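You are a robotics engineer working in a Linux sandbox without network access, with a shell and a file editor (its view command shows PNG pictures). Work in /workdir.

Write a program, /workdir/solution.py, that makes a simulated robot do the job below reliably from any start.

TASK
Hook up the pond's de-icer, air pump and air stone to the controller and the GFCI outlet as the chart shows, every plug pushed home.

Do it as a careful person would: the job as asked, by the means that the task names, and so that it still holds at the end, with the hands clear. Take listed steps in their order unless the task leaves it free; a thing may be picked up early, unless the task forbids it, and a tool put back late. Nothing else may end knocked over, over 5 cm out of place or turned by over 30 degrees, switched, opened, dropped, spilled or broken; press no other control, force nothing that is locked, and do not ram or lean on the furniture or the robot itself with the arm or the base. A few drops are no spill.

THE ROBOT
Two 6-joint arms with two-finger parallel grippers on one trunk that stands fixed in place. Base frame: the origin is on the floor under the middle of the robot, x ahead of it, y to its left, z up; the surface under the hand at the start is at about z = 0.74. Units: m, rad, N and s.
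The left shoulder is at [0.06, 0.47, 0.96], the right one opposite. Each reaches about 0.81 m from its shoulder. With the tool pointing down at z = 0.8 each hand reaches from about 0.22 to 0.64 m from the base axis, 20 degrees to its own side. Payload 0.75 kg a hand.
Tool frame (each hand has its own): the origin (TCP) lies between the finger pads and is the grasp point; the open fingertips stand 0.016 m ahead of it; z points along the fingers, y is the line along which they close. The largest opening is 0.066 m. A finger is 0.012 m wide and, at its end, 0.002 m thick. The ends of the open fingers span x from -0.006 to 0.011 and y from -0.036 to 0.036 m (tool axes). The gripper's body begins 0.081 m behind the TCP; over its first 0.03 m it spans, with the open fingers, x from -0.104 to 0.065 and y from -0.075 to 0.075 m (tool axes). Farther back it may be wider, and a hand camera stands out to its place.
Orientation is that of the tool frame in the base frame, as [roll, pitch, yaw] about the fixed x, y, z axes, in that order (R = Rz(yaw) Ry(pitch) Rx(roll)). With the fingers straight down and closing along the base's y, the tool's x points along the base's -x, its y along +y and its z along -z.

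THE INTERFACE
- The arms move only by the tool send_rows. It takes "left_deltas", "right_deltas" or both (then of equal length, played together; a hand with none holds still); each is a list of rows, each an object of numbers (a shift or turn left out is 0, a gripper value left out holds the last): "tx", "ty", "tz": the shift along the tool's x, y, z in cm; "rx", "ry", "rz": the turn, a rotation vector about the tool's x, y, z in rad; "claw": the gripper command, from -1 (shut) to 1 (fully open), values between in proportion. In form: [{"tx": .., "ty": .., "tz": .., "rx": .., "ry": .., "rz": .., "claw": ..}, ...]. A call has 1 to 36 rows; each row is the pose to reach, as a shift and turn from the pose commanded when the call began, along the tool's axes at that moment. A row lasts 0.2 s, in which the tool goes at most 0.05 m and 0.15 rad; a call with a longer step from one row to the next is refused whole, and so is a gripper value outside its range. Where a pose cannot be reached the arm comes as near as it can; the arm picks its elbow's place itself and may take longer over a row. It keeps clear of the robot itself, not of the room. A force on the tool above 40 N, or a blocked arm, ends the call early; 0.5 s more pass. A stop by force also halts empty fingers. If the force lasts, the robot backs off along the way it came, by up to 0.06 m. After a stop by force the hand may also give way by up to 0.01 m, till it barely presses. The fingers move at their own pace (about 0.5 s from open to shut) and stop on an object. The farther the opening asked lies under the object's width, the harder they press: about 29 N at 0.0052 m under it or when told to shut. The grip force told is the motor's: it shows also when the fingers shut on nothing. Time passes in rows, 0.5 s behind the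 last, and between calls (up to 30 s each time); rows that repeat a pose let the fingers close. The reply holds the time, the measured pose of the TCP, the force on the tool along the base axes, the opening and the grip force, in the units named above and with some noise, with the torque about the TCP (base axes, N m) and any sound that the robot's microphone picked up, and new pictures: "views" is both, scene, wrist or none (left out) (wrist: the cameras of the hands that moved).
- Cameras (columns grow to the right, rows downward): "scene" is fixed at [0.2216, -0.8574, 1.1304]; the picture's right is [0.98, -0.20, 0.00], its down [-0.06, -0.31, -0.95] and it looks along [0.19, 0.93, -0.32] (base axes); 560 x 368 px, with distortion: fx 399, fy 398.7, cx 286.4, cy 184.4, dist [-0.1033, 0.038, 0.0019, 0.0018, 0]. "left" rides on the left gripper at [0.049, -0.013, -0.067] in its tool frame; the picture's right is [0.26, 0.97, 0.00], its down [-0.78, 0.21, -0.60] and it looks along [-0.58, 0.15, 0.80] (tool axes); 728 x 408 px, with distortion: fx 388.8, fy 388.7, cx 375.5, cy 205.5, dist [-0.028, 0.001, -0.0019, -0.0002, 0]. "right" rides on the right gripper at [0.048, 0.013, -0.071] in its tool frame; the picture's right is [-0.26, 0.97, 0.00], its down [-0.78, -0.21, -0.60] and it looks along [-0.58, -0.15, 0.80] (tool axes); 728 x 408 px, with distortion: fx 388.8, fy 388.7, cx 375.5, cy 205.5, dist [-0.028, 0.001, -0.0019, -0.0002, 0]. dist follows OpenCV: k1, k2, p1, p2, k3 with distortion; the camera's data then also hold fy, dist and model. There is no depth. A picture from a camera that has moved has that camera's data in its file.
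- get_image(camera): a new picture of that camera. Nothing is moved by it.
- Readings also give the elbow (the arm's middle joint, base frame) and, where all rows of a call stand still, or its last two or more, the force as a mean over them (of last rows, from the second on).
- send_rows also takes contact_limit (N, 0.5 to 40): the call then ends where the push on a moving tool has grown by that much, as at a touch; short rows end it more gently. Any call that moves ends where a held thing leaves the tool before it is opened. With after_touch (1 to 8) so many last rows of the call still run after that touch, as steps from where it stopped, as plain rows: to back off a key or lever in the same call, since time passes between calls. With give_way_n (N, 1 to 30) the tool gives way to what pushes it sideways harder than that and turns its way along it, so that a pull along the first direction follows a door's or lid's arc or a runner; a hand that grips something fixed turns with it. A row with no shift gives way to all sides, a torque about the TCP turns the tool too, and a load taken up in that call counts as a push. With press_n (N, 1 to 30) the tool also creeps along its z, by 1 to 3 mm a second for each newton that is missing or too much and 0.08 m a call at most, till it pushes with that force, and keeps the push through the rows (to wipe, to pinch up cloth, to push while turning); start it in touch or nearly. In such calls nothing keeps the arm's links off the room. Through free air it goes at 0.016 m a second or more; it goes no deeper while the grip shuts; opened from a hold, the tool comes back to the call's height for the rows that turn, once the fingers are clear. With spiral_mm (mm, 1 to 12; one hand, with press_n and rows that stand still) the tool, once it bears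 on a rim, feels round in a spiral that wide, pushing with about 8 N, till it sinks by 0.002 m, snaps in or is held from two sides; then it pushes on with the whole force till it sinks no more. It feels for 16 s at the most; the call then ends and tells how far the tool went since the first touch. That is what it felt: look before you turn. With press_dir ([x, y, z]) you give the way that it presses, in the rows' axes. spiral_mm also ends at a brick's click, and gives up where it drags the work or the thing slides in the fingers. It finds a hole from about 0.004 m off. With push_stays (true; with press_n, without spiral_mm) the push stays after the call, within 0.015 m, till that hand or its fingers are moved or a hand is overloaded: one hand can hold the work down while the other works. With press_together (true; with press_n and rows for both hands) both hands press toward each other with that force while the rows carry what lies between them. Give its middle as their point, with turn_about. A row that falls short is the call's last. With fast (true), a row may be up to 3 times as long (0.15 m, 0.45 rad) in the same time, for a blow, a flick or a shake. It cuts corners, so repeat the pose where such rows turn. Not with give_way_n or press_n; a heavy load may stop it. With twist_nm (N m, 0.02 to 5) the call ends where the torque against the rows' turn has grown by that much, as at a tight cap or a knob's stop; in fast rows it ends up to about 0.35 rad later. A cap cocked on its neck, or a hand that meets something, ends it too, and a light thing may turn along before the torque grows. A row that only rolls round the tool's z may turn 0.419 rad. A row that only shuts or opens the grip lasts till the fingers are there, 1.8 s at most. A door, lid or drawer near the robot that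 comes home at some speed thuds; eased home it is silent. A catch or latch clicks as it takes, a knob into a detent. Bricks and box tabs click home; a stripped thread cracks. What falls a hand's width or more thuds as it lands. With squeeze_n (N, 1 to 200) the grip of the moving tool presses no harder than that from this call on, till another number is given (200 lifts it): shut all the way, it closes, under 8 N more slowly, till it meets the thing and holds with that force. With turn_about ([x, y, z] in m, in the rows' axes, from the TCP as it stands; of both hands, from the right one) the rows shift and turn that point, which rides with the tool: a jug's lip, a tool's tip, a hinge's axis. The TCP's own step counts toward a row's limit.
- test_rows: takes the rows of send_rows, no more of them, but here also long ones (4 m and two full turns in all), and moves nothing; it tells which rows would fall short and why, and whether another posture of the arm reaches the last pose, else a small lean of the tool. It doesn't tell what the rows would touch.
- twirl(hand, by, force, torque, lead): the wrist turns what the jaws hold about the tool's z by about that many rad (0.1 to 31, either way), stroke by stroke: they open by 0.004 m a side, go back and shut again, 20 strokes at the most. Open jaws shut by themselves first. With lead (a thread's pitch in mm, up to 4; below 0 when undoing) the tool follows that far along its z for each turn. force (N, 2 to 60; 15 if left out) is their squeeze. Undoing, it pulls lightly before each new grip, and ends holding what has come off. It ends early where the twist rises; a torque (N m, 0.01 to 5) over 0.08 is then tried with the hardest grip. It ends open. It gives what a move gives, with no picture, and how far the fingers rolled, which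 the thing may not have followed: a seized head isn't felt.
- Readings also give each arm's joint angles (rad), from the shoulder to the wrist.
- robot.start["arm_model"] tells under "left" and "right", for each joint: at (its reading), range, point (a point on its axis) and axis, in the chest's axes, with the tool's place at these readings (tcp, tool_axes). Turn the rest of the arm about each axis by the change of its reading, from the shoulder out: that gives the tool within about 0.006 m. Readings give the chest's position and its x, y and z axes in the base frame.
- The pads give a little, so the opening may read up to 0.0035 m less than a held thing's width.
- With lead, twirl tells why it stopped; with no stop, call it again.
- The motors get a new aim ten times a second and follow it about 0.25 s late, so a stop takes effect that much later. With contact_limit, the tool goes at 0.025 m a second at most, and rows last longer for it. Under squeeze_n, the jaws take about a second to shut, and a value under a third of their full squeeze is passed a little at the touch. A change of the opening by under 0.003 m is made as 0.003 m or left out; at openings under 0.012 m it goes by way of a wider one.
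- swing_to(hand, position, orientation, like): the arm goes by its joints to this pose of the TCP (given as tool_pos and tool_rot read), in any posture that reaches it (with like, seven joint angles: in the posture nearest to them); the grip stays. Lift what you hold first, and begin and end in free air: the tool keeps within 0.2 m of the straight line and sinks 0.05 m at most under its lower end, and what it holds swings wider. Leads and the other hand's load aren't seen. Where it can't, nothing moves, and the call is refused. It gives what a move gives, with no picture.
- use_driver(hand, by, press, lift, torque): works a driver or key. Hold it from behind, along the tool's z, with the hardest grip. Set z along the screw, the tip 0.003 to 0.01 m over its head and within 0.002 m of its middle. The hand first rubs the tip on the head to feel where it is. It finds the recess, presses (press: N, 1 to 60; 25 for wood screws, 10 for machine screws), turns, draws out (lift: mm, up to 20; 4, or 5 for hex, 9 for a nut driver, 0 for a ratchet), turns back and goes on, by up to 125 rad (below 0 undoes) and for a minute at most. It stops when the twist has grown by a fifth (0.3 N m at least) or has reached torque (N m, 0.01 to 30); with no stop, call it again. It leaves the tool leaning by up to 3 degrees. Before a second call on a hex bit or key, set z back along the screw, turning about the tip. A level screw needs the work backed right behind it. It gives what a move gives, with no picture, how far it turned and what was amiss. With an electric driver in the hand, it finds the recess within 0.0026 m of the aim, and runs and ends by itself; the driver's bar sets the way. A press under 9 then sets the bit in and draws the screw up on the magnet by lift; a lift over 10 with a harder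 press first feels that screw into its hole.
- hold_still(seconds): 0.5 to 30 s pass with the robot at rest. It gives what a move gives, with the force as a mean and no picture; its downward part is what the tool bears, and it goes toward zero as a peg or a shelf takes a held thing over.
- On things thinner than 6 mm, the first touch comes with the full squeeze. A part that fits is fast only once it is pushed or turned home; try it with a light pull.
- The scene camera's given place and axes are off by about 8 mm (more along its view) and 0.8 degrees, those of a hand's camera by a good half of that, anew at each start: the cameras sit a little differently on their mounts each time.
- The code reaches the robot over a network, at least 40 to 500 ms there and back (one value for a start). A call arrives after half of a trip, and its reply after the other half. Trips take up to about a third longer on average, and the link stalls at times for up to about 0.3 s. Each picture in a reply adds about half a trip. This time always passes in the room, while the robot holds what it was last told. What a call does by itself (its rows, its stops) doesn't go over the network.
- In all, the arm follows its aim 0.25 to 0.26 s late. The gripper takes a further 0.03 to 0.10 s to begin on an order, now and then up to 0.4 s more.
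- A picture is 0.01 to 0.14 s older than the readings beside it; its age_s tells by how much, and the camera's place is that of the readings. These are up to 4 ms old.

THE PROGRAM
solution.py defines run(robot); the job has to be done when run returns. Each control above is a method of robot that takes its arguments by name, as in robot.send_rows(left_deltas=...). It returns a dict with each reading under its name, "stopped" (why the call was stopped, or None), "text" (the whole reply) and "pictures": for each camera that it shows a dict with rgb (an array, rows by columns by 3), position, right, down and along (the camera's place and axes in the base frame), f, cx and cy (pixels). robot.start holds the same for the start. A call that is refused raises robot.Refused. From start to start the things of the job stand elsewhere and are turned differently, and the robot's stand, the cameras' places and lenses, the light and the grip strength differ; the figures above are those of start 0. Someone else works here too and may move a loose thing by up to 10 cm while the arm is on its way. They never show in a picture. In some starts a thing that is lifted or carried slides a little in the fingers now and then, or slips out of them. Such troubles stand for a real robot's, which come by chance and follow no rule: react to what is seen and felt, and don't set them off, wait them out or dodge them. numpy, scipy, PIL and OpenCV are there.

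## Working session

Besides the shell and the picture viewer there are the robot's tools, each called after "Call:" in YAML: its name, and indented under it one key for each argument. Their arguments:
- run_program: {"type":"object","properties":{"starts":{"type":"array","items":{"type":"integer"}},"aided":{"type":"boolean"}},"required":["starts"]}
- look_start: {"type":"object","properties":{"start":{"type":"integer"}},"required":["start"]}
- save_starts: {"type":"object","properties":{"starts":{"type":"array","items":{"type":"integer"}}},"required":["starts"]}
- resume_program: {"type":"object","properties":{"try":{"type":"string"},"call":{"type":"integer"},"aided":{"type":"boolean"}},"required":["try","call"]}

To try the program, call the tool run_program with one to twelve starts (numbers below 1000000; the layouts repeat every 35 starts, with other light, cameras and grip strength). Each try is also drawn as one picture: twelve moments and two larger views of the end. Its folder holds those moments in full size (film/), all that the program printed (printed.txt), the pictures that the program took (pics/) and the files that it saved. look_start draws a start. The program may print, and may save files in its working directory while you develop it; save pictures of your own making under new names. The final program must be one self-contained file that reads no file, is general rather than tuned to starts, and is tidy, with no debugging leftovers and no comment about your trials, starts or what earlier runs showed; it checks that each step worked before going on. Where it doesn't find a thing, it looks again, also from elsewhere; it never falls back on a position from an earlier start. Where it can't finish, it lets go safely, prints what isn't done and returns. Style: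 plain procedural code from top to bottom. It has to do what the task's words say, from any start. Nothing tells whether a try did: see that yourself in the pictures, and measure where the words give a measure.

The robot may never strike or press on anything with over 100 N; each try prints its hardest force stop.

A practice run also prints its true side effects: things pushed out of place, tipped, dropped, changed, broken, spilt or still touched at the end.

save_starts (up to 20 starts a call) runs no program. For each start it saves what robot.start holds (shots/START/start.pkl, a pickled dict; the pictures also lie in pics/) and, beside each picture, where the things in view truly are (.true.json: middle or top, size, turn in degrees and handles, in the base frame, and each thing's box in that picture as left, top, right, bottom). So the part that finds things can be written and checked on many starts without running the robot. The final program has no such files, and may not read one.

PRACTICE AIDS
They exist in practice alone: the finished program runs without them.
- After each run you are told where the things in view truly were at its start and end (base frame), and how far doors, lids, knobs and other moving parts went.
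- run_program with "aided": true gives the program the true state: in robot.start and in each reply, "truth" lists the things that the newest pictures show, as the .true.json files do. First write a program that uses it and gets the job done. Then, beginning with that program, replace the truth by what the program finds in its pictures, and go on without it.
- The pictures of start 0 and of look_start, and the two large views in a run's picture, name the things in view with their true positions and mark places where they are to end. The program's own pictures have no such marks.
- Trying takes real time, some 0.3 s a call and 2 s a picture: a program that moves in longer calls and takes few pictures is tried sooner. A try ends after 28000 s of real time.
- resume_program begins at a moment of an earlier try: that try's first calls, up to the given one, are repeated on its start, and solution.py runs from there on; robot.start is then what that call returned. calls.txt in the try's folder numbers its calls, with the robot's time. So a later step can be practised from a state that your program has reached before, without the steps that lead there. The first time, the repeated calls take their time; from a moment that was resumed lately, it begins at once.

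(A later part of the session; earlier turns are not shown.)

```bash
cd /workdir; cat dev/p4_plan.py
```

```text
# -------------------------------------------------------------------- planning

def clearance(site, points):
    """How far points stay from the devices, the plugs in their sockets and the robot's base."""
    boxes = np.array(DEVICES + [(-0.02, MARKS[name][1], 0.02, PLUGS[KINDS[name]][1] / 2, 0.0, MARKS[name][2] + 0.015)
                                for name in site["plugged"]])
    local = apply(inverse(site["row"]), points)[:, None]
    aside = np.linalg.norm(np.maximum(abs(local[..., :2] - boxes[:, :2]) - boxes[:, 2:4], 0), axis=2) - boxes[:, 4]
    devices = np.hypot(np.maximum(aside, 0), np.maximum(local[..., 2] - boxes[:, 5], 0)).min(1)
    beyond = np.maximum(points[:, ::2] - (BASE_FRONT, site["arms"][0]["shoulder"][2] - BASE_BELOW), 0)
    return np.minimum(devices, np.linalg.norm(beyond, axis=1))


@lru_cache(maxsize=None)
def hand_points(opening):
    """Points on the hand's underside, in the tool's frame: fingers, rail, camera and bracket."""
    plates = [(-0.0013 - 0.39 * up, 0.0085 + 0.27 * up, opening / 2 + 0.002 + 0.443 * up, 0.016 - up) for up in np.arange(0, 0.062, 0.01)]
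    plates += [(-0.032, 0.025, 0.076, -0.08), (-0.032, 0.025, 0.076, -0.1), (0.03, 0.065, 0.023, -0.07),
               (0.03, 0.067, 0.023, -0.097), (-0.115, -0.04, 0.028, -0.095)]
    return np.array([(x, y, z) for low, high, half, z in plates
                     for x in np.linspace(low, high, int((high - low) / 0.02) + 2) for y in np.linspace(-half, half, int(half / 0.007) + 2)])


def awkwardness(site, arm, pose, opening):
    """What a tool pose costs for being near the arm's limits or near the devices; infinite if it won't do."""
    ease = comfort(posture(arm, pose))
    if ease < 0.01:
        return np.inf
    points = apply(pose, hand_points(opening))
    body = points[hand_points(opening)[:, 2] < -0.06]
    room = min(clearance(site, points).min(), body[:, 2].min() - site["row"][2, 3] - 0.015)
    return np.inf if room < 0.002 else 4 * max(1 - ease / 0.3, 0) ** 2 + 5 * max(1 - room / 0.012, 0) ** 2


def seat_of(site, socket):
    """The pose of a plug that is home in a socket."""
    _, left, high, _ = MARKS[socket]
    return site["row"] @ frame((-HALF_BODY, left, high + (EARTH_BELOW if socket == "GFCI" else 0)))


def is_round(kind):
    return PLUGS[kind][0] != "black"


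def rolled(pose, angle):
    return pose @ frame(axes=turn([angle, 0, 0]))


def lying(site, pose, kind):
    """The level pose on the bench under a pose."""
    return level(np.r_[pose[:2, 3], site["row"][2, 3] + PLUGS[kind][2] / 2], np.arctan2(pose[1, 0], pose[0, 0]))


def grasp_of(kind, plug, tilt, lean, high=False):
    """For a lying plug: the tool's pose with a fingertip on the bench, the plug's pose in the shut hand and the
    opening to come with. A square plug rolls up to lie flat between leaning pads. A high grasp lies farther
    forward and stays above a cord beside the plug."""
    _, width, height, _ = PLUGS[kind]
    axes, span, middle = hand_axes(0, tilt, lean), width, height / 2
    if not is_round(kind):
        span = width * np.cos(lean) + height * abs(np.sin(lean))
        middle = (height * np.cos(lean) + width * abs(np.sin(lean))) / 2
    lowest = min((finger(width, side, 0)[0] @ axes[2]).min() for side in (-1, 1))
    along, rise = (0.003, min(height / 2 - 0.003, 0.007)) if high else (-0.003, 0)
    depth = (middle + lowest - rise - 0.003 * axes[2, 0]) / axes[2, 2]
    hold = frame((0.003, 0, depth), hand_axes(0, tilt).T) @ frame((-along, 0, 0))
    return rolled(frame(UP * (middle - height / 2)) @ plug, lean) @ inverse(hold), hold, round(span + 0.01, 3)


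def hover_over(grasp):
    return grasp @ frame((0.01, 0, -0.04))


def grasps_for(site, kind, plug, high):
    """The best way to pick a lying plug up, for each arm and tilt that has one."""
    ways = []
    for arm, tilt in product(site["arms"], np.radians(np.arange(-10, 41, 5))):
        options = []
        for lean in np.radians(np.arange(-40, 41, 5)):
            grasp, hold, opening = grasp_of(kind, plug, tilt, lean, high)
            cost = awkwardness(site, arm, grasp, opening)
            if cost < np.inf:
                cost += awkwardness(site, arm, hover_over(grasp), opening) / 2
                cost += (lean / (0.3 if is_round(kind) else 0.22)) ** 2 + ((tilt - 0.35) / 0.2) ** 2
                options.append({"cost": cost, "arm": arm, "tilt": tilt, "lean": lean, "high": high, "hold": hold})
        ways += sorted(options, key=lambda way: way["cost"])[:1]
    return [way for way in ways if way["cost"] < np.inf]


def way_in(site, socket, arm, hold):
    """The cost of plugging a held plug in, and the best roll of the plug for it."""
    kind, seat, options = KINDS[socket], seat_of(site, socket), []
    opening = PLUGS[kind][1] + 0.008
    for roll in np.radians(np.arange(-20, 21, 10) if is_round(kind) else [0]):
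        cost = sum(awkwardness(site, arm, rolled(seat @ frame((-back, 0, 0)), roll) @ inverse(hold), opening) for back in (0, 0.065))
        options.append((cost + (roll / 0.3) ** 2 + 10 * abs(seat[1, 3] - arm["shoulder"][1]), roll))
    return min(options)


def from_behind(site, socket):
    """The best way to take a plug in its socket by the sleeve behind its body: the arm, the plug's roll
    and its pose in the hand when the fingers' front edges bear on the body."""
    options, others = [], dict(site, plugged=site["plugged"] - {socket})
    for arm, tilt, roll in product(site["arms"], (0.2, 0.35, 0.5), (-0.3, 0, 0.3)):
        hold = frame((-0.0038, 0, 0.009), hand_axes(0, tilt).T) @ frame((HALF_BODY, 0, 0))
        pose = rolled(seat_of(site, socket), roll) @ inverse(hold)
        cost = awkwardness(others, arm, pose, 0.03) + awkwardness(others, arm, hover_over(pose), 0.03)
        cost += ((tilt - 0.35) / 0.15) ** 2 + (roll / 0.3) ** 2 + 10 * abs(pose[1, 3] - arm["shoulder"][1])
        options.append((cost, arm, roll, hold))
    return min(options, key=first)[1:]


def direct_plan(site, socket, grasps):
    """The cost and the grasp of the best way from the bench straight into a socket."""
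    return min([(way["cost"] + way_in(site, socket, way["arm"], way["hold"])[0], way) for way in grasps] + [(np.inf, None)], key=first)


def rest_for(site, socket, grasps):
    """The cost, the grasp and the place for laying a plug down where it is easy to take to its socket."""
    kind, options = KINDS[socket], [(np.inf, None, None)]
    others = [pose[:3, 3] for name, pose in site["loose"].items() if name != socket]
    for back, aside, heading in product((0.11, 0.16, 0.21), (-0.12, -0.06, 0, 0.06, 0.12), (-0.7, 0, 0.7)):
        place = lying(site, seat_of(site, socket) @ level((-back, aside, 0), heading), kind)
        crowding = sum(max(1 - np.linalg.norm(other - place[:3, 3]) / 0.09, 0) * 20 for other in others)
        again = [{"cost": awkwardness(site, arm, grasp, opening), "arm": arm, "hold": hold} for arm in site["arms"]
                 for grasp, hold, opening in (grasp_of(kind, place, tilt, 0) for tilt in (0.35, 0.55))]
        cost = min(direct_plan(site, socket, [way for way in again if way["cost"] < np.inf])[0], 30) + crowding + 15 * abs(aside) + abs(heading)
        options += [(cost + way["cost"] + awkwardness(site, way["arm"], place @ inverse(way["hold"]), 0.035), way, place) for way in grasps]
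    return min(options, key=first)


def mate_of(socket):
    """The socket at the other end of a socket's lead, and the distance between that lead's plugs."""
    for inner, outer, length in LEADS:
        if socket in (inner, outer):
            return (outer if socket == inner else inner), length


def before(site, socket, distance):
    """The point of the bench at a distance before a socket."""
    return apply(site["row"], (-distance, MARKS[socket][1], 0))


def distances(points, point):
    return np.linalg.norm(points[:, :2] - point[:2], axis=1)


def cord_grasps(site, cord, others, end):
    """Ways to pinch a cord where it lies straight and alone, those nearest to an end first: (arm, pose)."""
    for point in cord[np.argsort(distances(cord, end))][::6]:
        near = cord[distances(cord, point) < 0.013]
        middle = near.mean(0) - UP * 0.002
        spreads, ways = np.linalg.eigh(np.cov(near[:, :2].T, bias=True))
        if spreads[0] > 0.0028 ** 2 or spreads[1] < 0.006 ** 2 or distances(others, middle).min(initial=1) < 0.02:
            continue
        options = []
        for arm, flip, tilt in product(site["arms"], (0, np.pi), (0, 0.25, 0.5)):
            pose = frame(middle, hand_axes(np.arctan2(ways[1, 1], ways[0, 1]) + flip, tilt)) @ frame((-0.003, 0, -0.016))
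            cost = awkwardness(site, arm, pose, 0.03) + awkwardness(site, arm, hover_over(pose), 0.03)
            options.append((cost + tilt + abs(posture(arm, pose)[5]), arm, pose))
        if min(options, key=first)[0] < 6:
            yield min(options, key=first)[1:]


def drag_for(site, socket, leads, end):
    """How to drag the loose end of a socket's lead into the open: the arm, its pose on the cord
    and the shift; None if there is no way."""
    colour, (mate, length) = MARKS[socket][0], mate_of(socket)
    cord, others = leads[colour], np.vstack([points for name, points in leads.items() if name != colour])
    anchor = before(site, mate, 0.06)
    if mate in site["plugged"]:
        cord = cord[(distances(cord, anchor) > 0.05) & (distances(cord, anchor) < length)]
    if len(cord) < 20:
        return None
    end = cord[distances(cord, anchor).argmax()] if end is None else end
    for arm, pose in cord_grasps(site, cord, others, end):
        free = length - 0.09 - np.linalg.norm(pose[:3, 3] - end)
        taut = max(free, np.linalg.norm(pose[:3, 3] - anchor)) if mate in site["plugged"] else np.inf
        options = [(np.inf, None)]
        for shift in grid((-0.16, 0.12, 0.02), (-0.16, 0.16, 0.02), 0):
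            place = end + shift
            if np.linalg.norm(shift) > 0.05 and np.linalg.norm(pose[:3, 3] + shift - anchor) < taut:
                cost = 8 * max(1 - distances(others, place).min(initial=1) / 0.04, 0) + 10 * np.linalg.norm(shift)
                cost += 20 * max(1 - clearance(site, place[None])[0] / 0.11, 0) + 10 * np.linalg.norm(place - before(site, socket, 0.16))
                options.append((cost + awkwardness(site, arm, frame(shift) @ pose, 0.03), shift))
        if min(options, key=first)[0] < 16:
            return arm, pose, min(options, key=first)[1]
    return None
```

```bash
cd /workdir; cat dev/p5_act.py
```

```text
# ---------------------------------------------------------------- finding plugs

def likely_plugs(view, site, kind):
    """What may be plugs of a kind in a view, as (score, pose), best first. A partly hidden one scores low."""
    found = [(score, pose) for score, pose in plugs_in(view, site, kind) if score > 0.55]
    if found and not is_round(kind):
        rivals = [entry for entry in plugs_in(view, site, "mains" if kind == "appliance" else "appliance") if wholly_shown(view, entry[1])]
        found = [(score, pose) for score, pose in found
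                 if not any(other > score and apart(pose, there)[0] < 0.025 for other, there in rivals)]
    return sorted(((score * (1 if wholly_shown(view, pose) else 0.75), pose) for score, pose in found), key=first, reverse=True)


def note_plugs(site, views):
    """Notes where the survey shows the plug for each socket."""
    for inner, outer, _ in LEADS:
        found = {kind: sorted((entry for view in views for entry in likely_plugs(view, site, kind) if entry[0] > 0.62), key=first, reverse=True)
                 for kind in {KINDS[inner], KINDS[outer]}}
        ends = [pose for _, pose in found[KINDS[inner]][:1]]
        ends += [pose for _, pose in found[KINDS[outer]] if all(apart(pose, end)[0] > 0.05 for end in ends)][:1]
        sockets = [inner, outer] if found[KINDS[inner]] else [outer]
        if KINDS[inner] == KINDS[outer] and ends:
            outward = np.sign(MARKS[outer][1])
            ends.sort(key=lambda pose: outward * pose[1, 3])
        site["loose"].update(zip(sockets, ends))


def use(robot, site, arm):
    """Clears the way for one arm, and parks this one too if it has lost track of its command."""
    for other in site["arms"]:
        if other is not arm or other["astray"]:
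            park(robot, other)


def look_at(robot, site, point, distance, heading):
    """A view of a point, from about a distance and between the open fingers of the hand that has it easiest."""
    options = []
    for arm, turned, tipped, scale in product(site["arms"], (0, -0.5, 0.5), (0, 0.2, 0.4), (1.0, 0.8, 1.3)):
        axes = hand_axes(heading + turned, tipped - 0.25)
        pose = frame(point - axes @ (arm["mount"][:3, 3] + scale * distance * np.array([-0.48, 0, 0.88])), axes)
        cost = max(awkwardness(site, arm, frame(UP * up) @ pose, WIDEST) for up in (0, -0.025))
        cost += abs(turned) + 3 * tipped + 4 * abs(scale - 1) + 2 * abs(point[1] - arm["shoulder"][1])
        options.append((cost + 0.5 * (apart(tool_now(arm), parking(arm))[0] < 0.04), arm, pose))
    cost, arm, pose = min(options, key=first)
    if cost == np.inf:
        return None
    use(robot, site, arm)
    travel(robot, arm, pose, WIDEST)
    return look(robot, arm)


def find_plug(robot, site, socket):
    """Looks for a socket's plug: first where it should lie, then all over the bench, and closer
    at whatever is doubtful. None if it doesn't show."""
    kind, (mate, length) = KINDS[socket], mate_of(socket)
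    expected = site["loose"][socket][:3, 3] if socket in site["loose"] else before(site, socket, 0.14)
    anchor = before(site, mate, 0.095)
    sweep = [np.array([x, y, expected[2]]) for x in (0.42, 0.27) for y in np.arange(-0.5, 0.61, 0.18)]
    if mate in site["plugged"]:
        expected = anchor + (expected - anchor) * min(1, (length - 0.11) / np.linalg.norm(expected - anchor))
        sweep = [point for point in sweep if np.linalg.norm(point - anchor) < length + 0.05]
    sweep.sort(key=lambda point: np.linalg.norm(point - expected))
    looks, doubtful = [(point, 0.36, 0.0) for point in [expected] + sweep], []
    while looks:
        view = look_at(robot, site, *looks.pop(0))
        found = likely_plugs(view, site, kind) if view else []
        if mate in site["plugged"]:
            found = [entry for entry in found if np.linalg.norm(entry[1][:3, 3] - anchor) < length + 0.05]
        elif mate in site["loose"] and KINDS[mate] == kind and len(looks) > 6:
            found = [entry for entry in found if np.linalg.norm(entry[1][:3, 3] - expected) < apart(entry[1], site["loose"][mate])[0]]
        if found and found[0][0] > 0.78:
            return found[0][1]
        for score, pose in found[:1]:
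            times = sum(apart(pose, there)[0] < 0.04 for _, there in doubtful)
            doubtful.append((score, pose))
            if times < 2:
                looks.insert(0, (pose[:3, 3], 0.26, -np.sign(pose[1, 3]) * times))
    return max(doubtful, key=first)[1] if doubtful else None


# --------------------------------------------------------------- handling plugs

def holding(arm, kind):
    """Tells whether the shut fingers have a plug's body between them, and no cord with it."""
    return -0.003 < arm["now"]["width"] - PLUGS[kind][1] < -0.0002


def let_go(robot, arm):
    """Opens the fingers a little and draws the hand back."""
    grip(robot, arm, max(arm["now"]["width"] + 0.01, 0.022))
    move(robot, arm, frame(UP * 0.01) @ tool_now(arm) @ frame((0, 0, -0.055)), pace=0.02)


def lower_onto(robot, arm, grasp, touch):
    """Brings the fingers down from above a grasp, either until they touch the bench or just to the grasp."""
    stations = (-30, -23, -16, -10, -5) + ((-1, 2, 4, 6, 8, 10, 12) if touch else (-2, 0, 0, 0))
    creep(robot, arm, frame(UP * 0.002 * touch) @ grasp, grasp[:3, 2], stations, (0, 0, 0.016))


def pick_up(robot, site, kind, plug, way):
    """Picks a lying plug up. Returns its pose in the hand, or None with the hand empty."""
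    arm, shape = way["arm"], (way["tilt"], way["lean"], way["high"])
    grasp, hold, opening = grasp_of(kind, plug, *shape)
    use(robot, site, arm)
    travel(robot, arm, hover_over(grasp), opening)
    score, plug = plug_on_bench(look(robot, arm), kind, plug, 0.008)
    grasp = grasp_of(kind, level(plug[:3, 3], np.arctan2(plug[1, 0], plug[0, 0])), *shape)[0]
    if score < 0.6 or awkwardness(site, arm, grasp, opening) == np.inf:
        return None
    lower_onto(robot, arm, grasp, not way["high"])
    grip(robot, arm, 0)
    if holding(arm, kind):
        hold = hold @ frame(((inverse(tool_now(arm) @ hold) @ plug)[0, 3], 0, 0))
        move(robot, arm, frame(UP * 0.01) @ tool_now(arm) @ frame((0, 0, -0.03)), pace=0.012)
        seen = plug_in_hand(look(robot, arm), kind, hold) if holding(arm, kind) else None
        if seen is not None:
            return seen
        if arm["now"]["width"] > 0.003:
            move(robot, arm, frame(UP * 0.004) @ grasp, pace=0.012)
    let_go(robot, arm)
    return None


def drag_out(robot, site, socket, plug):
    """Drags a plug that can't be taken where it lies, or that doesn't show, into the open by its cord."""
    views = []
    for arm in site["arms"]:
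        use(robot, site, arm)
        park(robot, arm)
        views += [look_from(robot, arm, *pose) for pose in BENCH_LOOKS]
    plan = drag_for(site, socket, leads_in(views, site), None if plug is None else plug[:3, 3])
    if plan is None:
        return
    arm, grasp, shift = plan
    use(robot, site, arm)
    travel(robot, arm, hover_over(grasp), 0.026)
    lower_onto(robot, arm, grasp, True)
    if 0.002 < grip(robot, arm, 0) < 0.01:
        move(robot, arm, *(frame(step) @ grasp for step in (UP * 0.025, shift + UP * 0.025, shift + UP * 0.008)), pace=0.01)
        if plug is not None:
            site["loose"][socket] = frame(shift) @ plug
    let_go(robot, arm)


def carry(robot, site, arm, hold, target):
    """Takes the held plug away from the devices, over the leads and down to a pose."""
    row, here = site["row"], tool_now(arm) @ hold
    goals = []
    for pose in (here, target):
        x, y, _ = apply(inverse(row), pose[:3, 3])
        goals.append(frame(apply(row, [min(x, -0.085), y, 0.072]), pose[:3, :3]) @ inverse(hold))
    move(robot, arm, *goals, target @ inverse(hold), pace=0.022)


def put_down(robot, site, socket, arm, hold, place):
    """Lays the held plug on the bench."""
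    carry(robot, site, arm, hold, frame(UP * 0.025) @ place)
    creep(robot, arm, place @ inverse(hold), -UP, (-14, -8, -3, 0, 2, 4, 6, 8))
    let_go(robot, arm)
    site["loose"][socket] = place


def aim_at(view, site, socket):
    """The seat of a socket, put right by where its mark shows in a view."""
    row, seat = site["row"], seat_of(site, socket)
    seen = measure_mark(view, row, socket, 0.35)
    if seen is None:
        return seat
    camera, middle = camera_of(view), mark_at(row, socket)
    slopes = (pixels(view, camera, middle + 0.001 * row[:3, 1:3].T) - pixels(view, camera, middle)).T / 0.001
    return seat @ frame(np.r_[0, np.linalg.solve(slopes, seen - pixels(view, camera, middle))])


def past(arm, seat, hold):
    """How far the held plug has got past its seat; below zero while it stands out."""
    return (inverse(seat) @ tool_now(arm) @ hold)[0, 3]


def drive(robot, arm, seat, hold, force, most):
    """Pushes the held plug straight along its seat's axis, harder whenever it lags, until it snaps home or
    the force has reached the most. Returns that force."""
    while force <= most and not arm["snapped"]:
        depth, *aside = (inverse(seat) @ tool_now(arm) @ hold)[:3, 3]
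        if depth > 0.004 or np.hypot(*aside) > 0.005 or arm["now"]["width"] < 0.002:
            break
        push(robot, arm, seat @ frame((depth + 0.0015, 0, 0)) @ inverse(hold), seat, force)
        force += 2.0 if past(arm, seat, hold) - depth < 0.001 and not arm["snapped"] else 0.0
    return force


def ease_off(robot, arm, seat, hold, force):
    """Gives a plug that has snapped home a last push, and takes the force off."""
    for load in ([force] if arm["snapped"] else []) + [0.0]:
        push(robot, arm, seat @ frame((past(arm, seat, hold), 0, 0)) @ inverse(hold), seat, load)


def plug_in(robot, site, socket, arm, hold):
    """Takes the held plug to its socket and pushes it in as far as the grip on its body allows. The hand ends empty."""
    kind = KINDS[socket]
    nose, roll = PLUGS[kind][3], way_in(site, socket, arm, hold)[1]
    waiting = rolled(seat_of(site, socket) @ frame((-0.065, 0, 0.004)), roll)
    carry(robot, site, arm, hold, waiting)
    for left, up in [(0, 0.5), (0, 1), (0, 1.5), (0, -1), (1.5, 0.5), (-1.5, 0.5), (0, 3), (0, -2.5)]:
        view = look(robot, arm)
        seen = plug_in_hand(view, kind, hold) if holding(arm, kind) else None
        if seen is None:
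            break
        hold = seen
        cost, roll = way_in(site, socket, arm, hold)
        if cost == np.inf:
            break
        seat = rolled(aim_at(view, site, socket), roll)
        creep(robot, arm, seat @ frame((-nose, left / 1000, up / 1000)) @ inverse(hold), seat[:3, 0],
              (-27, -19, -13, -9, -6, -4, -2, 0, 2, 4, 6, 8, 10), apply(hold, (HALF_BODY + nose, 0, 0)))
        touch = past(arm, seat, hold)
        force = drive(robot, arm, seat, hold, 2.0, 7.0) if touch > -nose - 0.004 else 0.0
        inside = past(arm, seat, hold) > max(min(touch + 0.0015, 0.003 - nose), -nose - 0.002)
        if inside:
            force = drive(robot, arm, seat, hold, force, BODY_FORCE)
            inside = past(arm, seat, hold) > 0.003 - nose
        ease_off(robot, arm, seat, hold, force)
        if inside or arm["now"]["width"] < 0.003:
            site["plugged"].add(socket)
            if arm["snapped"]:
                site["home"].add(socket)
            break
        move(robot, arm, frame(UP * 0.006) @ waiting @ inverse(hold), pace=0.015)
    site["loose"][socket] = lying(site, tool_now(arm) @ hold, kind)
    if socket not in site["plugged"] and arm["now"]["width"] > 0.003:
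        place = rest_for(site, socket, [{"cost": 0, "arm": arm, "hold": hold}])[2]
        if place is not None:
            return put_down(robot, site, socket, arm, hold, place)
    let_go(robot, arm)


def inspect(robot, site, socket):
    """Looks at the plug in a socket and notes if it is not there or not home. Returns its seat and its gap."""
    arm, roll, hold = from_behind(site, socket)
    use(robot, site, arm)
    for back in (0.01, 0.03):
        travel(robot, arm, hover_over(rolled(seat_of(site, socket) @ frame((-back, 0, 0)), roll) @ inverse(hold)), 0.044)
        view = look(robot, arm)
        seat = aim_at(view, site, socket)
        gap = gap_at(view, socket, seat)
        if gap is not None:
            break
    if gap is None:
        site["plugged"].discard(socket)
    if gap is None or gap > 0.002:
        site["home"].discard(socket)
    return seat, gap


def push_home(robot, site, socket):
    """Takes a plug that stands out of its socket by its sleeve and pushes against its body until it is home.
    One that hangs by its tip would buckle under that, and is first pushed on by its body."""
    _, width, _, nose = PLUGS[KINDS[socket]]
    seat, gap = inspect(robot, site, socket)
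    if gap is None:
        return
    if gap < 0.0012 and socket in site["pushed"]:
        site["home"].add(socket)
        return
    arm, roll, hold = from_behind(site, socket)
    seat, hanging = rolled(seat, roll), gap > nose - 0.0035
    if hanging:
        hold = hold @ frame((-0.016, 0, 0))
    goal = seat @ frame((-gap - 0.0015, 0, 0)) @ inverse(hold)
    move(robot, arm, frame(-0.017 * seat[:3, 0]) @ goal, opening=width + 0.02 if hanging else 0.028, pace=0.015)
    creep(robot, arm, goal, seat[:3, 0], (-12, -8, -5, -2, 0, 0))
    if 0.003 < grip(robot, arm, 0) < width + 0.002:
        force = drive(robot, arm, seat, hold, *((2.0, BODY_FORCE) if hanging else (8.0, FULL_FORCE)))
        ease_off(robot, arm, seat, hold, force)
        if arm["snapped"] or force > FULL_FORCE:
            site["pushed"].add(socket)
        if arm["snapped"]:
            site["home"].add(socket)
    let_go(robot, arm)


def fetch(robot, site, socket, plug, high):
    """Picks a socket's plug up and plugs it in, or lays it down better where it lies awkwardly.
    Tells whether it got hold of it."""
    kind = KINDS[socket]
    grasps = grasps_for(site, kind, plug, high)
    cost, way = direct_plan(site, socket, grasps)
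    place = None
    if cost > 16:
        _, way, place = rest_for(site, socket, grasps)
    hold = None if way is None else pick_up(robot, site, kind, plug, way)
    if hold is not None and place is not None:
        put_down(robot, site, socket, way["arm"], hold, place)
    elif hold is not None:
        plug_in(robot, site, socket, way["arm"], hold)
    return hold is not None


def connect(robot, site, socket):
    """Works at one socket until its plug is home, or for so many steps."""
    misses = 0
    for _ in range(10):
        if socket in site["home"]:
            return
        if socket in site["plugged"]:
            push_home(robot, site, socket)
            continue
        plug = find_plug(robot, site, socket)
        if plug is not None:
            plug = site["loose"][socket] = lying(site, plug, KINDS[socket])
        if plug is None or misses == 2:
            drag_out(robot, site, socket, plug)
            misses = 0
        elif not fetch(robot, site, socket, plug, high=misses == 1):
            misses += 1


def hook_up(robot, site):
    """Connects lead after lead, the one nearest to the devices first, checks all the plugs and mends what is amiss."""
    leads = sorted(LEADS, key=lambda lead: -site["loose"].get(lead[0], np.eye(4))[0, 3])
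    for _ in range(3):
        for inner, outer, _ in leads:
            connect(robot, site, inner)
            connect(robot, site, outer)
        for socket in MARKS:
            if socket in site["plugged"]:
                inspect(robot, site, socket)
        if len(site["home"]) == len(MARKS):
            return


def run(robot):
    arms = [new_arm(robot.start, name) for name in SIDE]
    site = {"arms": arms, "loose": {}, "plugged": set(), "pushed": set(), "home": set()}
    try:
        site["row"], views = survey(robot, arms)
        if site["row"] is None:
            print("The devices could not be made out.")
        else:
            note_plugs(site, [view for view in views if view["read"][2, 3] > 0.95])
            hook_up(robot, site)
        for arm in arms:
            park(robot, arm)
    except robot.Refused as refusal:
        print("A move was refused:", refusal)
        for arm in arms:
            let_go(robot, arm)
    missing = [socket for socket in MARKS if socket not in site["home"]]
    if missing:
        print("Not done: no plug is home in", ", ".join(missing))
```

```bash
cd /workdir; cat dev/logger.py; cat dev/edit.py dev/lib.py dev/t_crowd.py dev/t_drag.py
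```

```text
# ---- development only
import copy, pickle, time, traceback
LOG = []
TAG = ['']
NOTES = []
np.set_printoptions(precision=1, suppress=True, linewidth=200)


def say(*a):
    NOTES.append(f'{len(LOG) - 1:4d} ' + ' '.join(str(x) for x in a))


class Spy:
    def __init__(self, robot):
        self.robot, self.Refused, self.start = robot, robot.Refused, robot.start
        self.keep('start', {}, robot.start)

    def keep(self, name, args, r):
        d = {k: v for k, v in r.items() if k not in ('pictures', 'text')}
        d['pictures'] = {}
        for c, p in (r.get('pictures') or {}).items():
            p = dict(p)
            p['png'] = cv2.imencode('.png', np.asarray(p.pop('rgb'))[:, :, ::-1])[1].tobytes()
            d['pictures'][c] = p
        d.update(call=name, args=args, tag=TAG[0], marks=[])
        LOG.append(d)
        odd = {k: v for k, v in r.items() if (k in ('stopped', 'heard') or 'reach' in k or 'short' in k) and v and v != 'snap'}
        if odd: say('   !!', odd)
        return r

    def __getattr__(self, name):
        return lambda **k: self.keep(name, k, getattr(self.robot, name)(**k))


def _p(p):
    return None if p is None else f'{p[:3, 3] * 1e3} h{np.degrees(np.arctan2(p[1, 0], p[0, 0])):.0f} p{np.degrees(np.arcsin(p[2, 0])):.1f}'


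def _h(h):
    return None if h is None else f'{h[:3, 3] * 1e3} tilt{np.degrees(np.arcsin(h[2, 0])):.1f} yaw{np.degrees(np.arcsin(h[1, 0])):.1f}'


def _way(w):
    return None if w is None else f"{w['arm']['name']} " + ' '.join(f'{k}{np.degrees(w[k]):.0f}' for k in ('tilt', 'lean') if k in w) + f" {'HIGH' if w.get('high') else ''} c{w['cost']:.1f}"


DEPTH = []


def spy(name, after=None, before=None, only_under=None):
    if name not in globals(): return
    f = globals()[name]
    def g(*a, **k):
        on = only_under is None or (DEPTH and DEPTH[-1] in only_under)
        if before and on: before(*a, **k)
        DEPTH.append(name)
        try: r = f(*a, **k)
        finally: DEPTH.pop()
        try:
            if after and on: after(r, *a, **k)
        except Exception as e: say('SPY', name, repr(e))
        return r
    globals()[name] = g


def _mark(kind, pose):
    if pose is not None: LOG[-1]['marks'].append((kind, pose))


def _cal(r, arms, views):
    say('cal', None if r is None else _p(r), [(np.degrees(a['offsets']), a['mount'][:3, 3] * 1e3) for a in arms])
    pickle.dump((r, [(a['offsets'], a['mount'], a['wood'], a['shade']) for a in arms]), open('cal.pkl', 'wb'))


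def _rel(arm, seat, hold):
    return (inverse(seat) @ tool_now(arm) @ hold)[:3, 3] * 1e3


def _f(v):
    return '(' + ','.join(f'{x:.1f}' for x in v) + ')'


STEPS, CUR = [], []
spy('calibrate', _cal)
spy('find_fingers', lambda r, a, v: r or say('FINGERS NOT FITTED', a['name']))
spy('note_plugs', lambda r, site, v: [say('  loose', k, _p(p)) for k, p in site['loose'].items()])
spy('connect', lambda r, robot, site, socket, *a: socket in site['home'] or say('=> FAILED', socket), lambda robot, site, socket, *a: (TAG.__setitem__(0, socket), socket in site['home'] or say('==', socket, f"t={max(d.get('time_s') or 0 for d in LOG)}")))
spy('likely_plugs', lambda r, view, site, kind: ([_mark(kind, p) for s, p in r], say('  sees', view['arm']['name'], [f'{s:.2f} {_p(p)}' for s, p in r[:2]])), only_under=['find_plug'])
for _n in ('find_plug', 'plugs_in', 'fetch', 'plug_in'): spy(_n)
spy('rest_for', lambda r, *a: say('  rest', f'{r[0]:.1f}', _way(r[1]), _p(r[2])))
spy('direct_plan', lambda r, *a: say('  direct', f'{r[0]:.1f}', _way(r[1])), only_under=['fetch'])
spy('pick_up', lambda r, *a: r is None and say('  NOT picked'))
spy('plug_on_bench', lambda r, view, kind, pose, *a: (_mark(kind, r[1]), say('  hover', f'{r[0]:.2f}', _p(r[1]), 'moved', (r[1] - pose)[:3, 3] * 1e3)), only_under=['pick_up'])


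def _creep_at(r, robot, arm, *a, **k):
    goal, way, point = CUR
    e = (apply(tool_now(arm), point) - apply(goal, point)) * 1e3
    side = goal[:3, 1]
    STEPS.append(_f([e @ way, e @ side, e @ np.cross(way, side)]))


def _cmd(r, robot, arm, *a, **k):
    LOG[-1].update(aims={arm['name']: arm['aim']})
    if DEPTH and DEPTH[-1] == 'creep': _creep_at(r, robot, arm)


spy('command', _cmd)
spy('creep', lambda r, *a: say('  creep', ' '.join(STEPS[-6:])), lambda robot, arm, goal, way, st, point=(0, 0, 0), *a, **k: (STEPS.clear(), CUR.__setitem__(slice(None), (goal, way, point))))
spy('grip', lambda r, robot, arm, opening, **k: opening == 0 and say('  grip', r))
spy('best_match', lambda r, *a, **k: STEPS.append(f'{r[0]:.2f}' + _f(r[1][[0, 2, 4]] * [1e3, 1e3, 57])), only_under=['plug_in_hand', 'gap_at'])
spy('fit_plug', lambda r, view, kind, *a: (STEPS.append(f'share{r[1]:.2f}'), _mark(kind, r[0])), only_under=['plug_in_hand', 'gap_at'])
spy('plug_in_hand', lambda r, view, kind, hold, *a: say('  in hand', _h(r), ' '.join(STEPS)), lambda *a: STEPS.clear())
spy('gap_at', lambda r, *a: say('  gap', TAG[0], None if r is None else f'{r * 1e3:.1f}', ' '.join(STEPS)), lambda *a: STEPS.clear())
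spy('inspect', None, lambda robot, site, socket: TAG.__setitem__(0, socket))
spy('aim_at', lambda r, view, site, socket: say('  aim', (inverse(seat_of(site, socket)) @ r)[1:3, 3] * 1e3), only_under=['plug_in'])
spy('push', lambda r, robot, arm, pose, seat, force, *a: STEPS.append(f"{force:.0f}:{_rel(arm, *CUR)[0]:.1f}" + (f"/{_rel(arm, *CUR)[1]:.1f}" if force > 15 else '')), only_under=['drive'])
spy('drive', lambda r, robot, arm, seat, hold, *a: STEPS and say('  drive', ' '.join(STEPS), 'end', _f(_rel(arm, seat, hold)), 'F', _f(arm['now']['force']), 'SNAP' if arm['snapped'] else ''),
    lambda robot, arm, seat, hold, *a: (STEPS.clear(), CUR.__setitem__(slice(None), (seat, hold))))
spy('drag_for', lambda r, site, socket, leads, end: say('  DRAG', None if end is None else end * 1e3, {k: len(v) for k, v in leads.items()}, r and (r[0]['name'], r[1][:3, 3] * 1e3, r[2] * 1e3)))
spy('park', lambda r, robot, arm: LOG[-1].setdefault('aims', {}).update({arm['name']: arm['aim']}))
for _n in ('find_plug', 'push_home'): spy(_n, None, lambda robot, site, *a: LOG[-1].update(site=copy.deepcopy({k: site[k] for k in ('loose', 'plugged', 'pushed', 'home')})))
spy('put_down', lambda r, *a: say('  put down'))
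_run = run


def run(robot):
    t = time.process_time()
    try:
        _run(Spy(robot))
    except Exception:
        say(traceback.format_exc()); print(traceback.format_exc()[-600:])
    finally:
        say('cpu', round(time.process_time() - t))
        pickle.dump(LOG, open('log.pkl', 'wb'))
        open('notes.txt', 'w').write('\n'.join(NOTES) + '\n')
import re
def sub(path, old, new):
    path='/workdir/dev/'+path
    s=open(path).read()
    assert s.count(old)==1, (path, old[:60], s.count(old))
    open(path,'w').write(s.replace(old,new))
def func(path, name, new):
    """replace (or delete, new='') a top-level function"""
    path='/workdir/dev/'+path
    s=open(path).read()
    m=re.search(r'^def '+name+r'\(.*?(?=\n\n\n|\n*\Z)',s,re.S|re.M)
    assert m,(path,name)
    end=m.end()
    if not new: end=min(end+3,len(s))
    open(path,'w').write(s[:m.start()]+new.strip('\n')+s[end:])
P1,P2,P3,P4,P5='p1_geom.py','p2_move.py','p3_plugs.py','p4_plan.py','p5_act.py'
import sys, pickle, time
from itertools import product
sys.path.insert(0,'/workdir/dev')
import glob, os
for f in sorted(glob.glob('/workdir/dev/p[1-9]_*.py')): exec(open(f).read())
from view import load, sheet
np.set_printoptions(precision=2, suppress=True, linewidth=170)
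D=np.radians
def setup(run):
    L=load(run)
    first_=L[0] if 'left' in L[0]['pictures'] else load([r for r in sorted(os.listdir('/workdir/runs')) if r.startswith('012_')][0])[0]
    arms={n:new_arm(first_,n) for n in SIDE}
    for n,a in arms.items(): a['shoulder']=np.add(L[0]['chest position'],L[0]['arm_model'][n]['point'][1])
    row,cal=pickle.load(open(f'/workdir/runs/{run}/cal.pkl','rb'))
    if run=='005_start0': row[2,3]-=0.004
    for a,c in zip(arms.values(),cal):
        a['offsets'],a['mount'],a['wood'],a['shade']=c[:4]
    def view(i,name=None):
        name=name or [c for c in L[i]['pictures'] if c!='scene'][0]
        a=arms[name]; j=i
        while name+'_tool_pos' not in L[j]: j-=1
        a['now']=readings(L[j],name)
        return new_view(a,L[i]['pictures'][name])
    return L,arms,row,view
def draw(v,kind,pose,im=None,col=(0,255,0)):
    im=v['rgb'][:,:,::-1].copy() if im is None else im
    cam=camera_of(v); P,N=outline(v,cam,kind,pose,2); at=pixels(v,cam,apply(pose,P))
    for p in at[in_picture(v,at)]: im[int(p[1]+.5),int(p[0]+.5)]=col
    return im
def head(p): return np.degrees(np.arctan2(p[1,0],p[0,0]))
import sys,re; sys.path.insert(0,'/workdir/dev')
from lib import *
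for s in range(12):
    run=f'014_start{s}'
    L,arms,row,view=setup(run)
    site={'arms':list(arms.values()),'row':row,'plugged':set(),'loose':{},'home':set(),'pushed':set()}
    idx=[i for i in range(1,60) if L[i]['pictures']][:18]
    views=[view(i) for i in idx]; views=[v for v in views if v['read'][2,3]>0.95]
    leads=leads_in(views,site)
    print(s,'under',{c:int(lies_under(leads,c)) for c in COLOURS},end=' | ')
    for l in open(f'/workdir/runs/{run}/notes.txt'):
        m=re.match(r'\s*(\d+)\s+direct',l)
        if m and L[int(m.group(1))]['marks']:
            i=int(m.group(1)); k,p=L[i]['marks'][0]; v=view(i)
            print(f'{i}:{k[:3]}:{crowded(v,k,p)}:{plug_on_bench(v,k,p,0.004)[0]:.2f}',end=' ')
    print()
L,arms,row,view=setup('014_start6')
site={'arms':list(arms.values()),'row':row,'plugged':set(),'loose':{}}
for i in (663,665,717,721): print(i,[(round(s,2),p[:3,3]*1e3,head(p),crowded(view(i),'mains',p)) for s,p in likely_plugs(view(i),site,'mains')])
import sys; sys.path.insert(0,'/workdir/dev')
from lib import *
ims=[]
for run in sys.argv[1:]:
    L,arms,row,view=setup(run)
    idx=[i for i in range(1,60) if L[i]['pictures']][:18]
    views=[view(i) for i in idx]; views=[v for v in views if v['read'][2,3]>0.95]
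    site={'arms':list(arms.values()),'row':row,'plugged':set(),'loose':{},'home':set(),'pushed':set()}
    t=time.time(); note_plugs(site,views); t1=time.time()
    leads=leads_in(views,site); t2=time.time()
    im=np.full((300,700,3),200,np.uint8)
    P=lambda p:(int((0.7-p[1])*500),int((0.72-p[0])*500))
    for c,col in dict(red=(0,0,255),yellow=(0,255,255),blue=(255,0,0),black=(0,0,0)).items():
        for p in leads[c]: im[P(p)[1],P(p)[0]]=col
    for s in MARKS:
        cv2.circle(im,P(mark_at(row,s)),3,(0,128,0),1)
        pl=site['loose'].get(s)
        t3=time.time(); r=drag_for(site,s,leads,None if pl is None else pl[:3,3])
        print(run,s,None if pl is None else pl[:3,3]*1e3,r and (r[0]['name'],r[1][:3,3]*1e3,r[2]*1e3),round(time.time()-t3,1))
        if r:
            cv2.arrowedLine(im,P(r[1][:3,3]),P(r[1][:3,3]+r[2]),(0,160,0),1)
    print(t1-t,t2-t1)
    ims.append(im)
sheet(ims,2,'/workdir/tmp/v.png')
```

```bash
cd /workdir; ls runs/014_start6 runs/014_start6/film | head -40; cat runs/014_start6/notes.txt | cut -c1-200 | sed -n 1,200p | grep -E '==|DRAG|NOT|!!|sees|direct|rest' | head -70
```

```text
runs/014_start6:
cal.pkl
calls.txt
film
film.png
log.pkl
notes.txt
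pics
printed.txt
solution.py

runs/014_start6/film:
00_0s.png
01_38s.png
02_88s.png
03_133s.png
04_190s.png
05_268s.png
06_368s.png
07_505s.png
08_696s.png
09_813s.png
10_951s.png
11_1082s.png
  44 == PUMP t=56.6
  46   sees left ['1.00 [484.7  39.8 745.3] h90 p0.0', '1.00 [484.7  39.8 745.3] h90 p0.0']
  46   direct 6.1 right tilt25 lean-15  c1.6
 103 == 12 V t=143.7
 106   sees right ['0.99 [ 477.8 -300.5  745.3] h-65 p-0.0', '0.99 [ 477.8 -300.5  745.3] h-65 p-0.0']
 106   direct 3.2 right tilt20 lean0  c0.0
 163 == HEATER t=211.8
 166   sees right ['1.00 [434.9  -3.5 747.4] h-95 p-0.1', '1.00 [434.9  -3.5 747.4] h-95 p-0.1']
 166   direct 4.7 left tilt20 lean5  c0.1
 227    !! {'stopped': 'stopped in row 6 (left hand): the arm was blocked; the commanded pose is now the measured one'}
 228    !! {'stopped': 'stopped in row 11 (left hand): the arm was blocked; the commanded pose is now the measured one'}
 229    !! {'stopped': 'stopped in row 10 (left hand): the arm was blocked; the commanded pose is now the measured one'}
 232 == de-icer t=299.9
 237   sees left ['0.99 [427.1 407.5 747.9] h84 p-0.1', '0.99 [427.1 407.5 747.9] h84 p-0.1']
 237   direct 1.7 left tilt20 lean0  c0.0
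 295 == AIR t=372.9
 299   sees right ['0.80 [ 410.9 -137.7  746.3] h102 p0.0', '0.80 [ 410.9 -137.7  746.3] h102 p0.0']
 299   direct 2.7 right tilt20 lean0  c0.0
 361 == stone t=450.8
 364   sees right ['1.00 [ 430.2 -434.4  746.5] h-76 p-0.0', '1.00 [ 430.2 -434.4  746.5] h-76 p-0.0']
 364   direct 1.6 right tilt20 lean0  c0.0
 404 == POWER t=500.3
 407   sees right ['0.97 [361.6   3.4 747.8] h-102 p0.0', '0.97 [361.6   3.4 747.8] h-102 p0.0']
 407   direct 9.1 left tilt35 lean0  c1.7
 457   rest 8.4 left   c0.0 [379.5   1.7 747.6] h0 p0.0
 469   sees left ['0.59 [365.9 -47.2 747.7] h-60 p-0.0', '0.59 [365.9 -47.2 747.7] h-60 p-0.0']
 472   sees right ['0.92 [369.2 -54.  747.5] h-62 p0.0', '0.92 [369.1 -54.  747.5] h-62 p0.0']
 472   direct 10.6 left tilt35 lean-10  c3.3
 505   rest 8.4 left   c0.0 [379.5   1.7 747.6] h0 p0.0
 517   sees left ['0.64 [367.1 -47.5 747.7] h-56 p-0.0', '0.61 [365.6 -45.2 747.7] h-55 p0.0']
 520   sees right ['0.92 [368.6 -51.2 747.5] h-59 p0.0', '0.92 [368.6 -51.2 747.5] h-59 p0.0']
 520   direct 10.9 left tilt35 lean15  c3.6
 537   rest 8.4 left   c0.0 [379.5   1.7 747.6] h0 p0.0
 548   sees left ['0.68 [369.8 -41.9 747.7] h-55 p-0.0', '0.68 [369.8 -41.9 747.7] h-55 p-0.0']
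 551   sees right ['0.93 [371.5 -44.4 747.4] h-55 p0.0', '0.93 [371.5 -44.4 747.4] h-54 p0.0']
 551   direct 10.4 left tilt35 lean10  c3.1
 659 == GFCI t=819.2
 663   sees left []
 665   sees left []
 667   sees left []
 669   sees left []
 671   sees left []
 673   sees left []
 676   sees right []
 678   sees right []
 680   sees right []
 682   sees right []
 696   DRAG None {'red': 773, 'yellow': 686, 'blue': 597, 'black': 740} ('left', array([421.5, 210.9, 755.6]), array([-100.,  -80.,    0.]))
 710    !! {'stopped': 'stopped in row 18 (left hand): the arm was blocked; the commanded pose is now the measured one'}
 714    !! {'stopped': 'stopped in row 2 (left hand): the force on the tool passed its limit at 56 N (the readings are from after the stop); the commanded pose is now the measured one'}
 717   sees left ['0.62 [442.  238.8 750.4] h43 p0.0', '0.62 [442.  238.8 750.4] h43 p0.0']
 719   sees left []
 721   sees left ['0.63 [441.5 238.2 750.5] h45 p-0.0', '0.63 [441.4 238.2 750.5] h45 p-0.0']
 723   sees left []
 725   sees left []
 727   sees left []
 729   sees left []
```

View /workdir/start0/pics/000_scene.png

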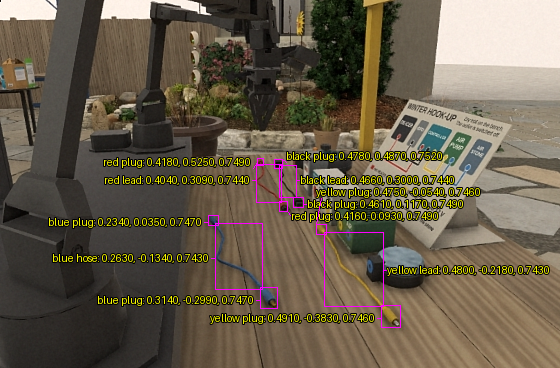

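View /workdir/runs/014_start11/film.png

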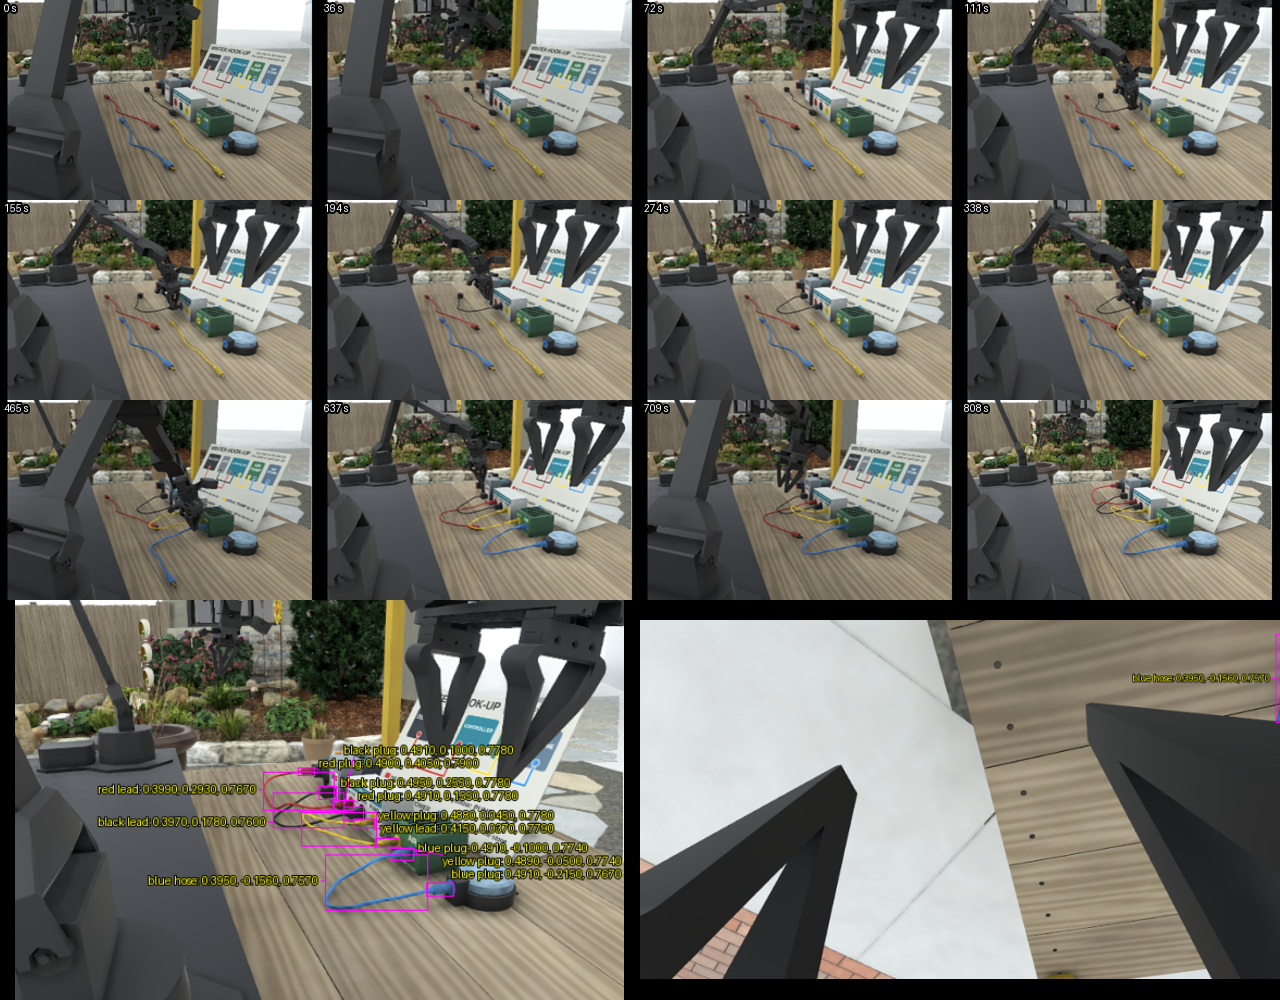

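```bash
cd /workdir; for s in 0 1 2 3 4 5 6 7 8 9 10 11; do echo "-- $s"; grep -E '  loose' runs/014_start$s/notes.txt | sed -E 's/ +[0-9]+ +loose //; s/ p-?0\.[0-9]//' | awk '{printf "%s | ", $0} END {print ""}' | sed -E 's/ 7[45][0-9]\.[0-9]?\]/]/g; s/\.[0-9]//g; s/ +/ /g'; done
```

```text
-- 0
HEATER [422 94] h-90 | de-icer [422 525. ] h90 | POWER [467 118] h-92 | GFCI [482 483] h87 | PUMP [481 -52] h93 | 12 V [ 498 -381 ] h-87 | AIR [241 32] h104 | stone [ 319 -297 ] h-76 | 
-- 1
HEATER [336. -21] h-96 | de-icer [382 406. ] h83 | POWER [336 76] h-107 | GFCI [446 425. ] h73 | PUMP [440 73] h96 | 12 V [ 473 -255 ] h-85 | AIR [215 45 745. ] h107 | stone [ 316 -279 ] h-73 | 
-- 2
HEATER [379 44] h-94 | de-icer [411 474 750. ] h86 | POWER [515 163] h-93 | GFCI [529 528] h87 | PUMP [512 78] h92 | 12 V [ 523. -250 ] h-88 | AIR [322 85 749. ] h93 | stone [ 342 -254 ] h-87 | 
-- 3
HEATER [326. -10] h-83 | de-icer [278. 410] h97 | POWER [431 142] h-89 | GFCI [429 507] h91 | PUMP [439 -27] h89 | 12 V [ 434 -355 ] h-91 | AIR [334 74] h102 | stone [ 407 -257 ] h-78 | 
-- 4
HEATER [ 271 -163 ] h-99 | de-icer [337 263] h81 | POWER [418 56 751. ] h-105 | GFCI [513 407] h76 | PUMP [ 470 -118 ] h80 | 12 V [ 413 -443 ] h-100 | AIR [309 -30] h101 | stone [ 375 -364 ] h-79 | 
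-- 5
HEATER [419 -10] h-71 | de-icer [284 399] h108 | POWER [430 116] h-105 | GFCI [525. 469] h75 | PUMP [469 -44 747. ] h93 | 12 V [ 485 -374 ] h-87 | AIR [ 394 -163 ] h107 | stone [ 495 -485 ] h-73 | 
-- 6
HEATER [435 -1] h-95 | de-icer [433 426] h88 | POWER [366 3. ] h-107 | GFCI [482. 351] h76 | PUMP [485 38] h90 | 12 V [ 486 -291 ] h-90 | AIR [ 411 -139 746. ] h103 | stone [ 485 -469 ] h-78 | 
-- 7
HEATER [405 74. ] h-89 | de-icer [401 504] h90 | POWER [327 50 748. ] h-104 | GFCI [419 404. 751. ] h76 | PUMP [453 13. ] h89 | 12 V [ 445 -316 745. ] h-92 | AIR [273 8. ] h90 | stone [ 271 -332 ] h-91 | 
-- 8
HEATER [253 -48] h-106 | de-icer [379 364] h73 | POWER [425 129] h-98 | GFCI [477 492] h83 | PUMP [461 -46. ] h84 | 12 V [ 426 -373 ] h-96 | AIR [277 63] h109 | stone [ 389. -258 ] h-71 | 
-- 9
HEATER [294 -57] h-98 | de-icer [355 370] h82 | POWER [438 89] h-87 | GFCI [419 452] h93 | PUMP [299 23. ] h109 | 12 V [ 415 -288 ] h-70 | AIR [387 -30] h107 | stone [ 488 -356 ] h-73 | 
-- 10
HEATER [318 88] h-81 | de-icer [251 515] h99 | POWER [437 217] h-96 | GFCI [480 580 752. ] h84 | PUMP [428 139] h90 | 12 V [ 426 -190 ] h-91 | AIR [391 60] h87 | stone [ 371 -278 ] h-93 | 
-- 11
HEATER [254. 423] h103 | POWER [469 109. ] h-90 | GFCI [476 473] h89 | PUMP [429 18] h88 | 12 V [ 419 -311 ] h-92 | AIR [262 101] h98 | stone [ 313 -236 ] h-81 | 
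```

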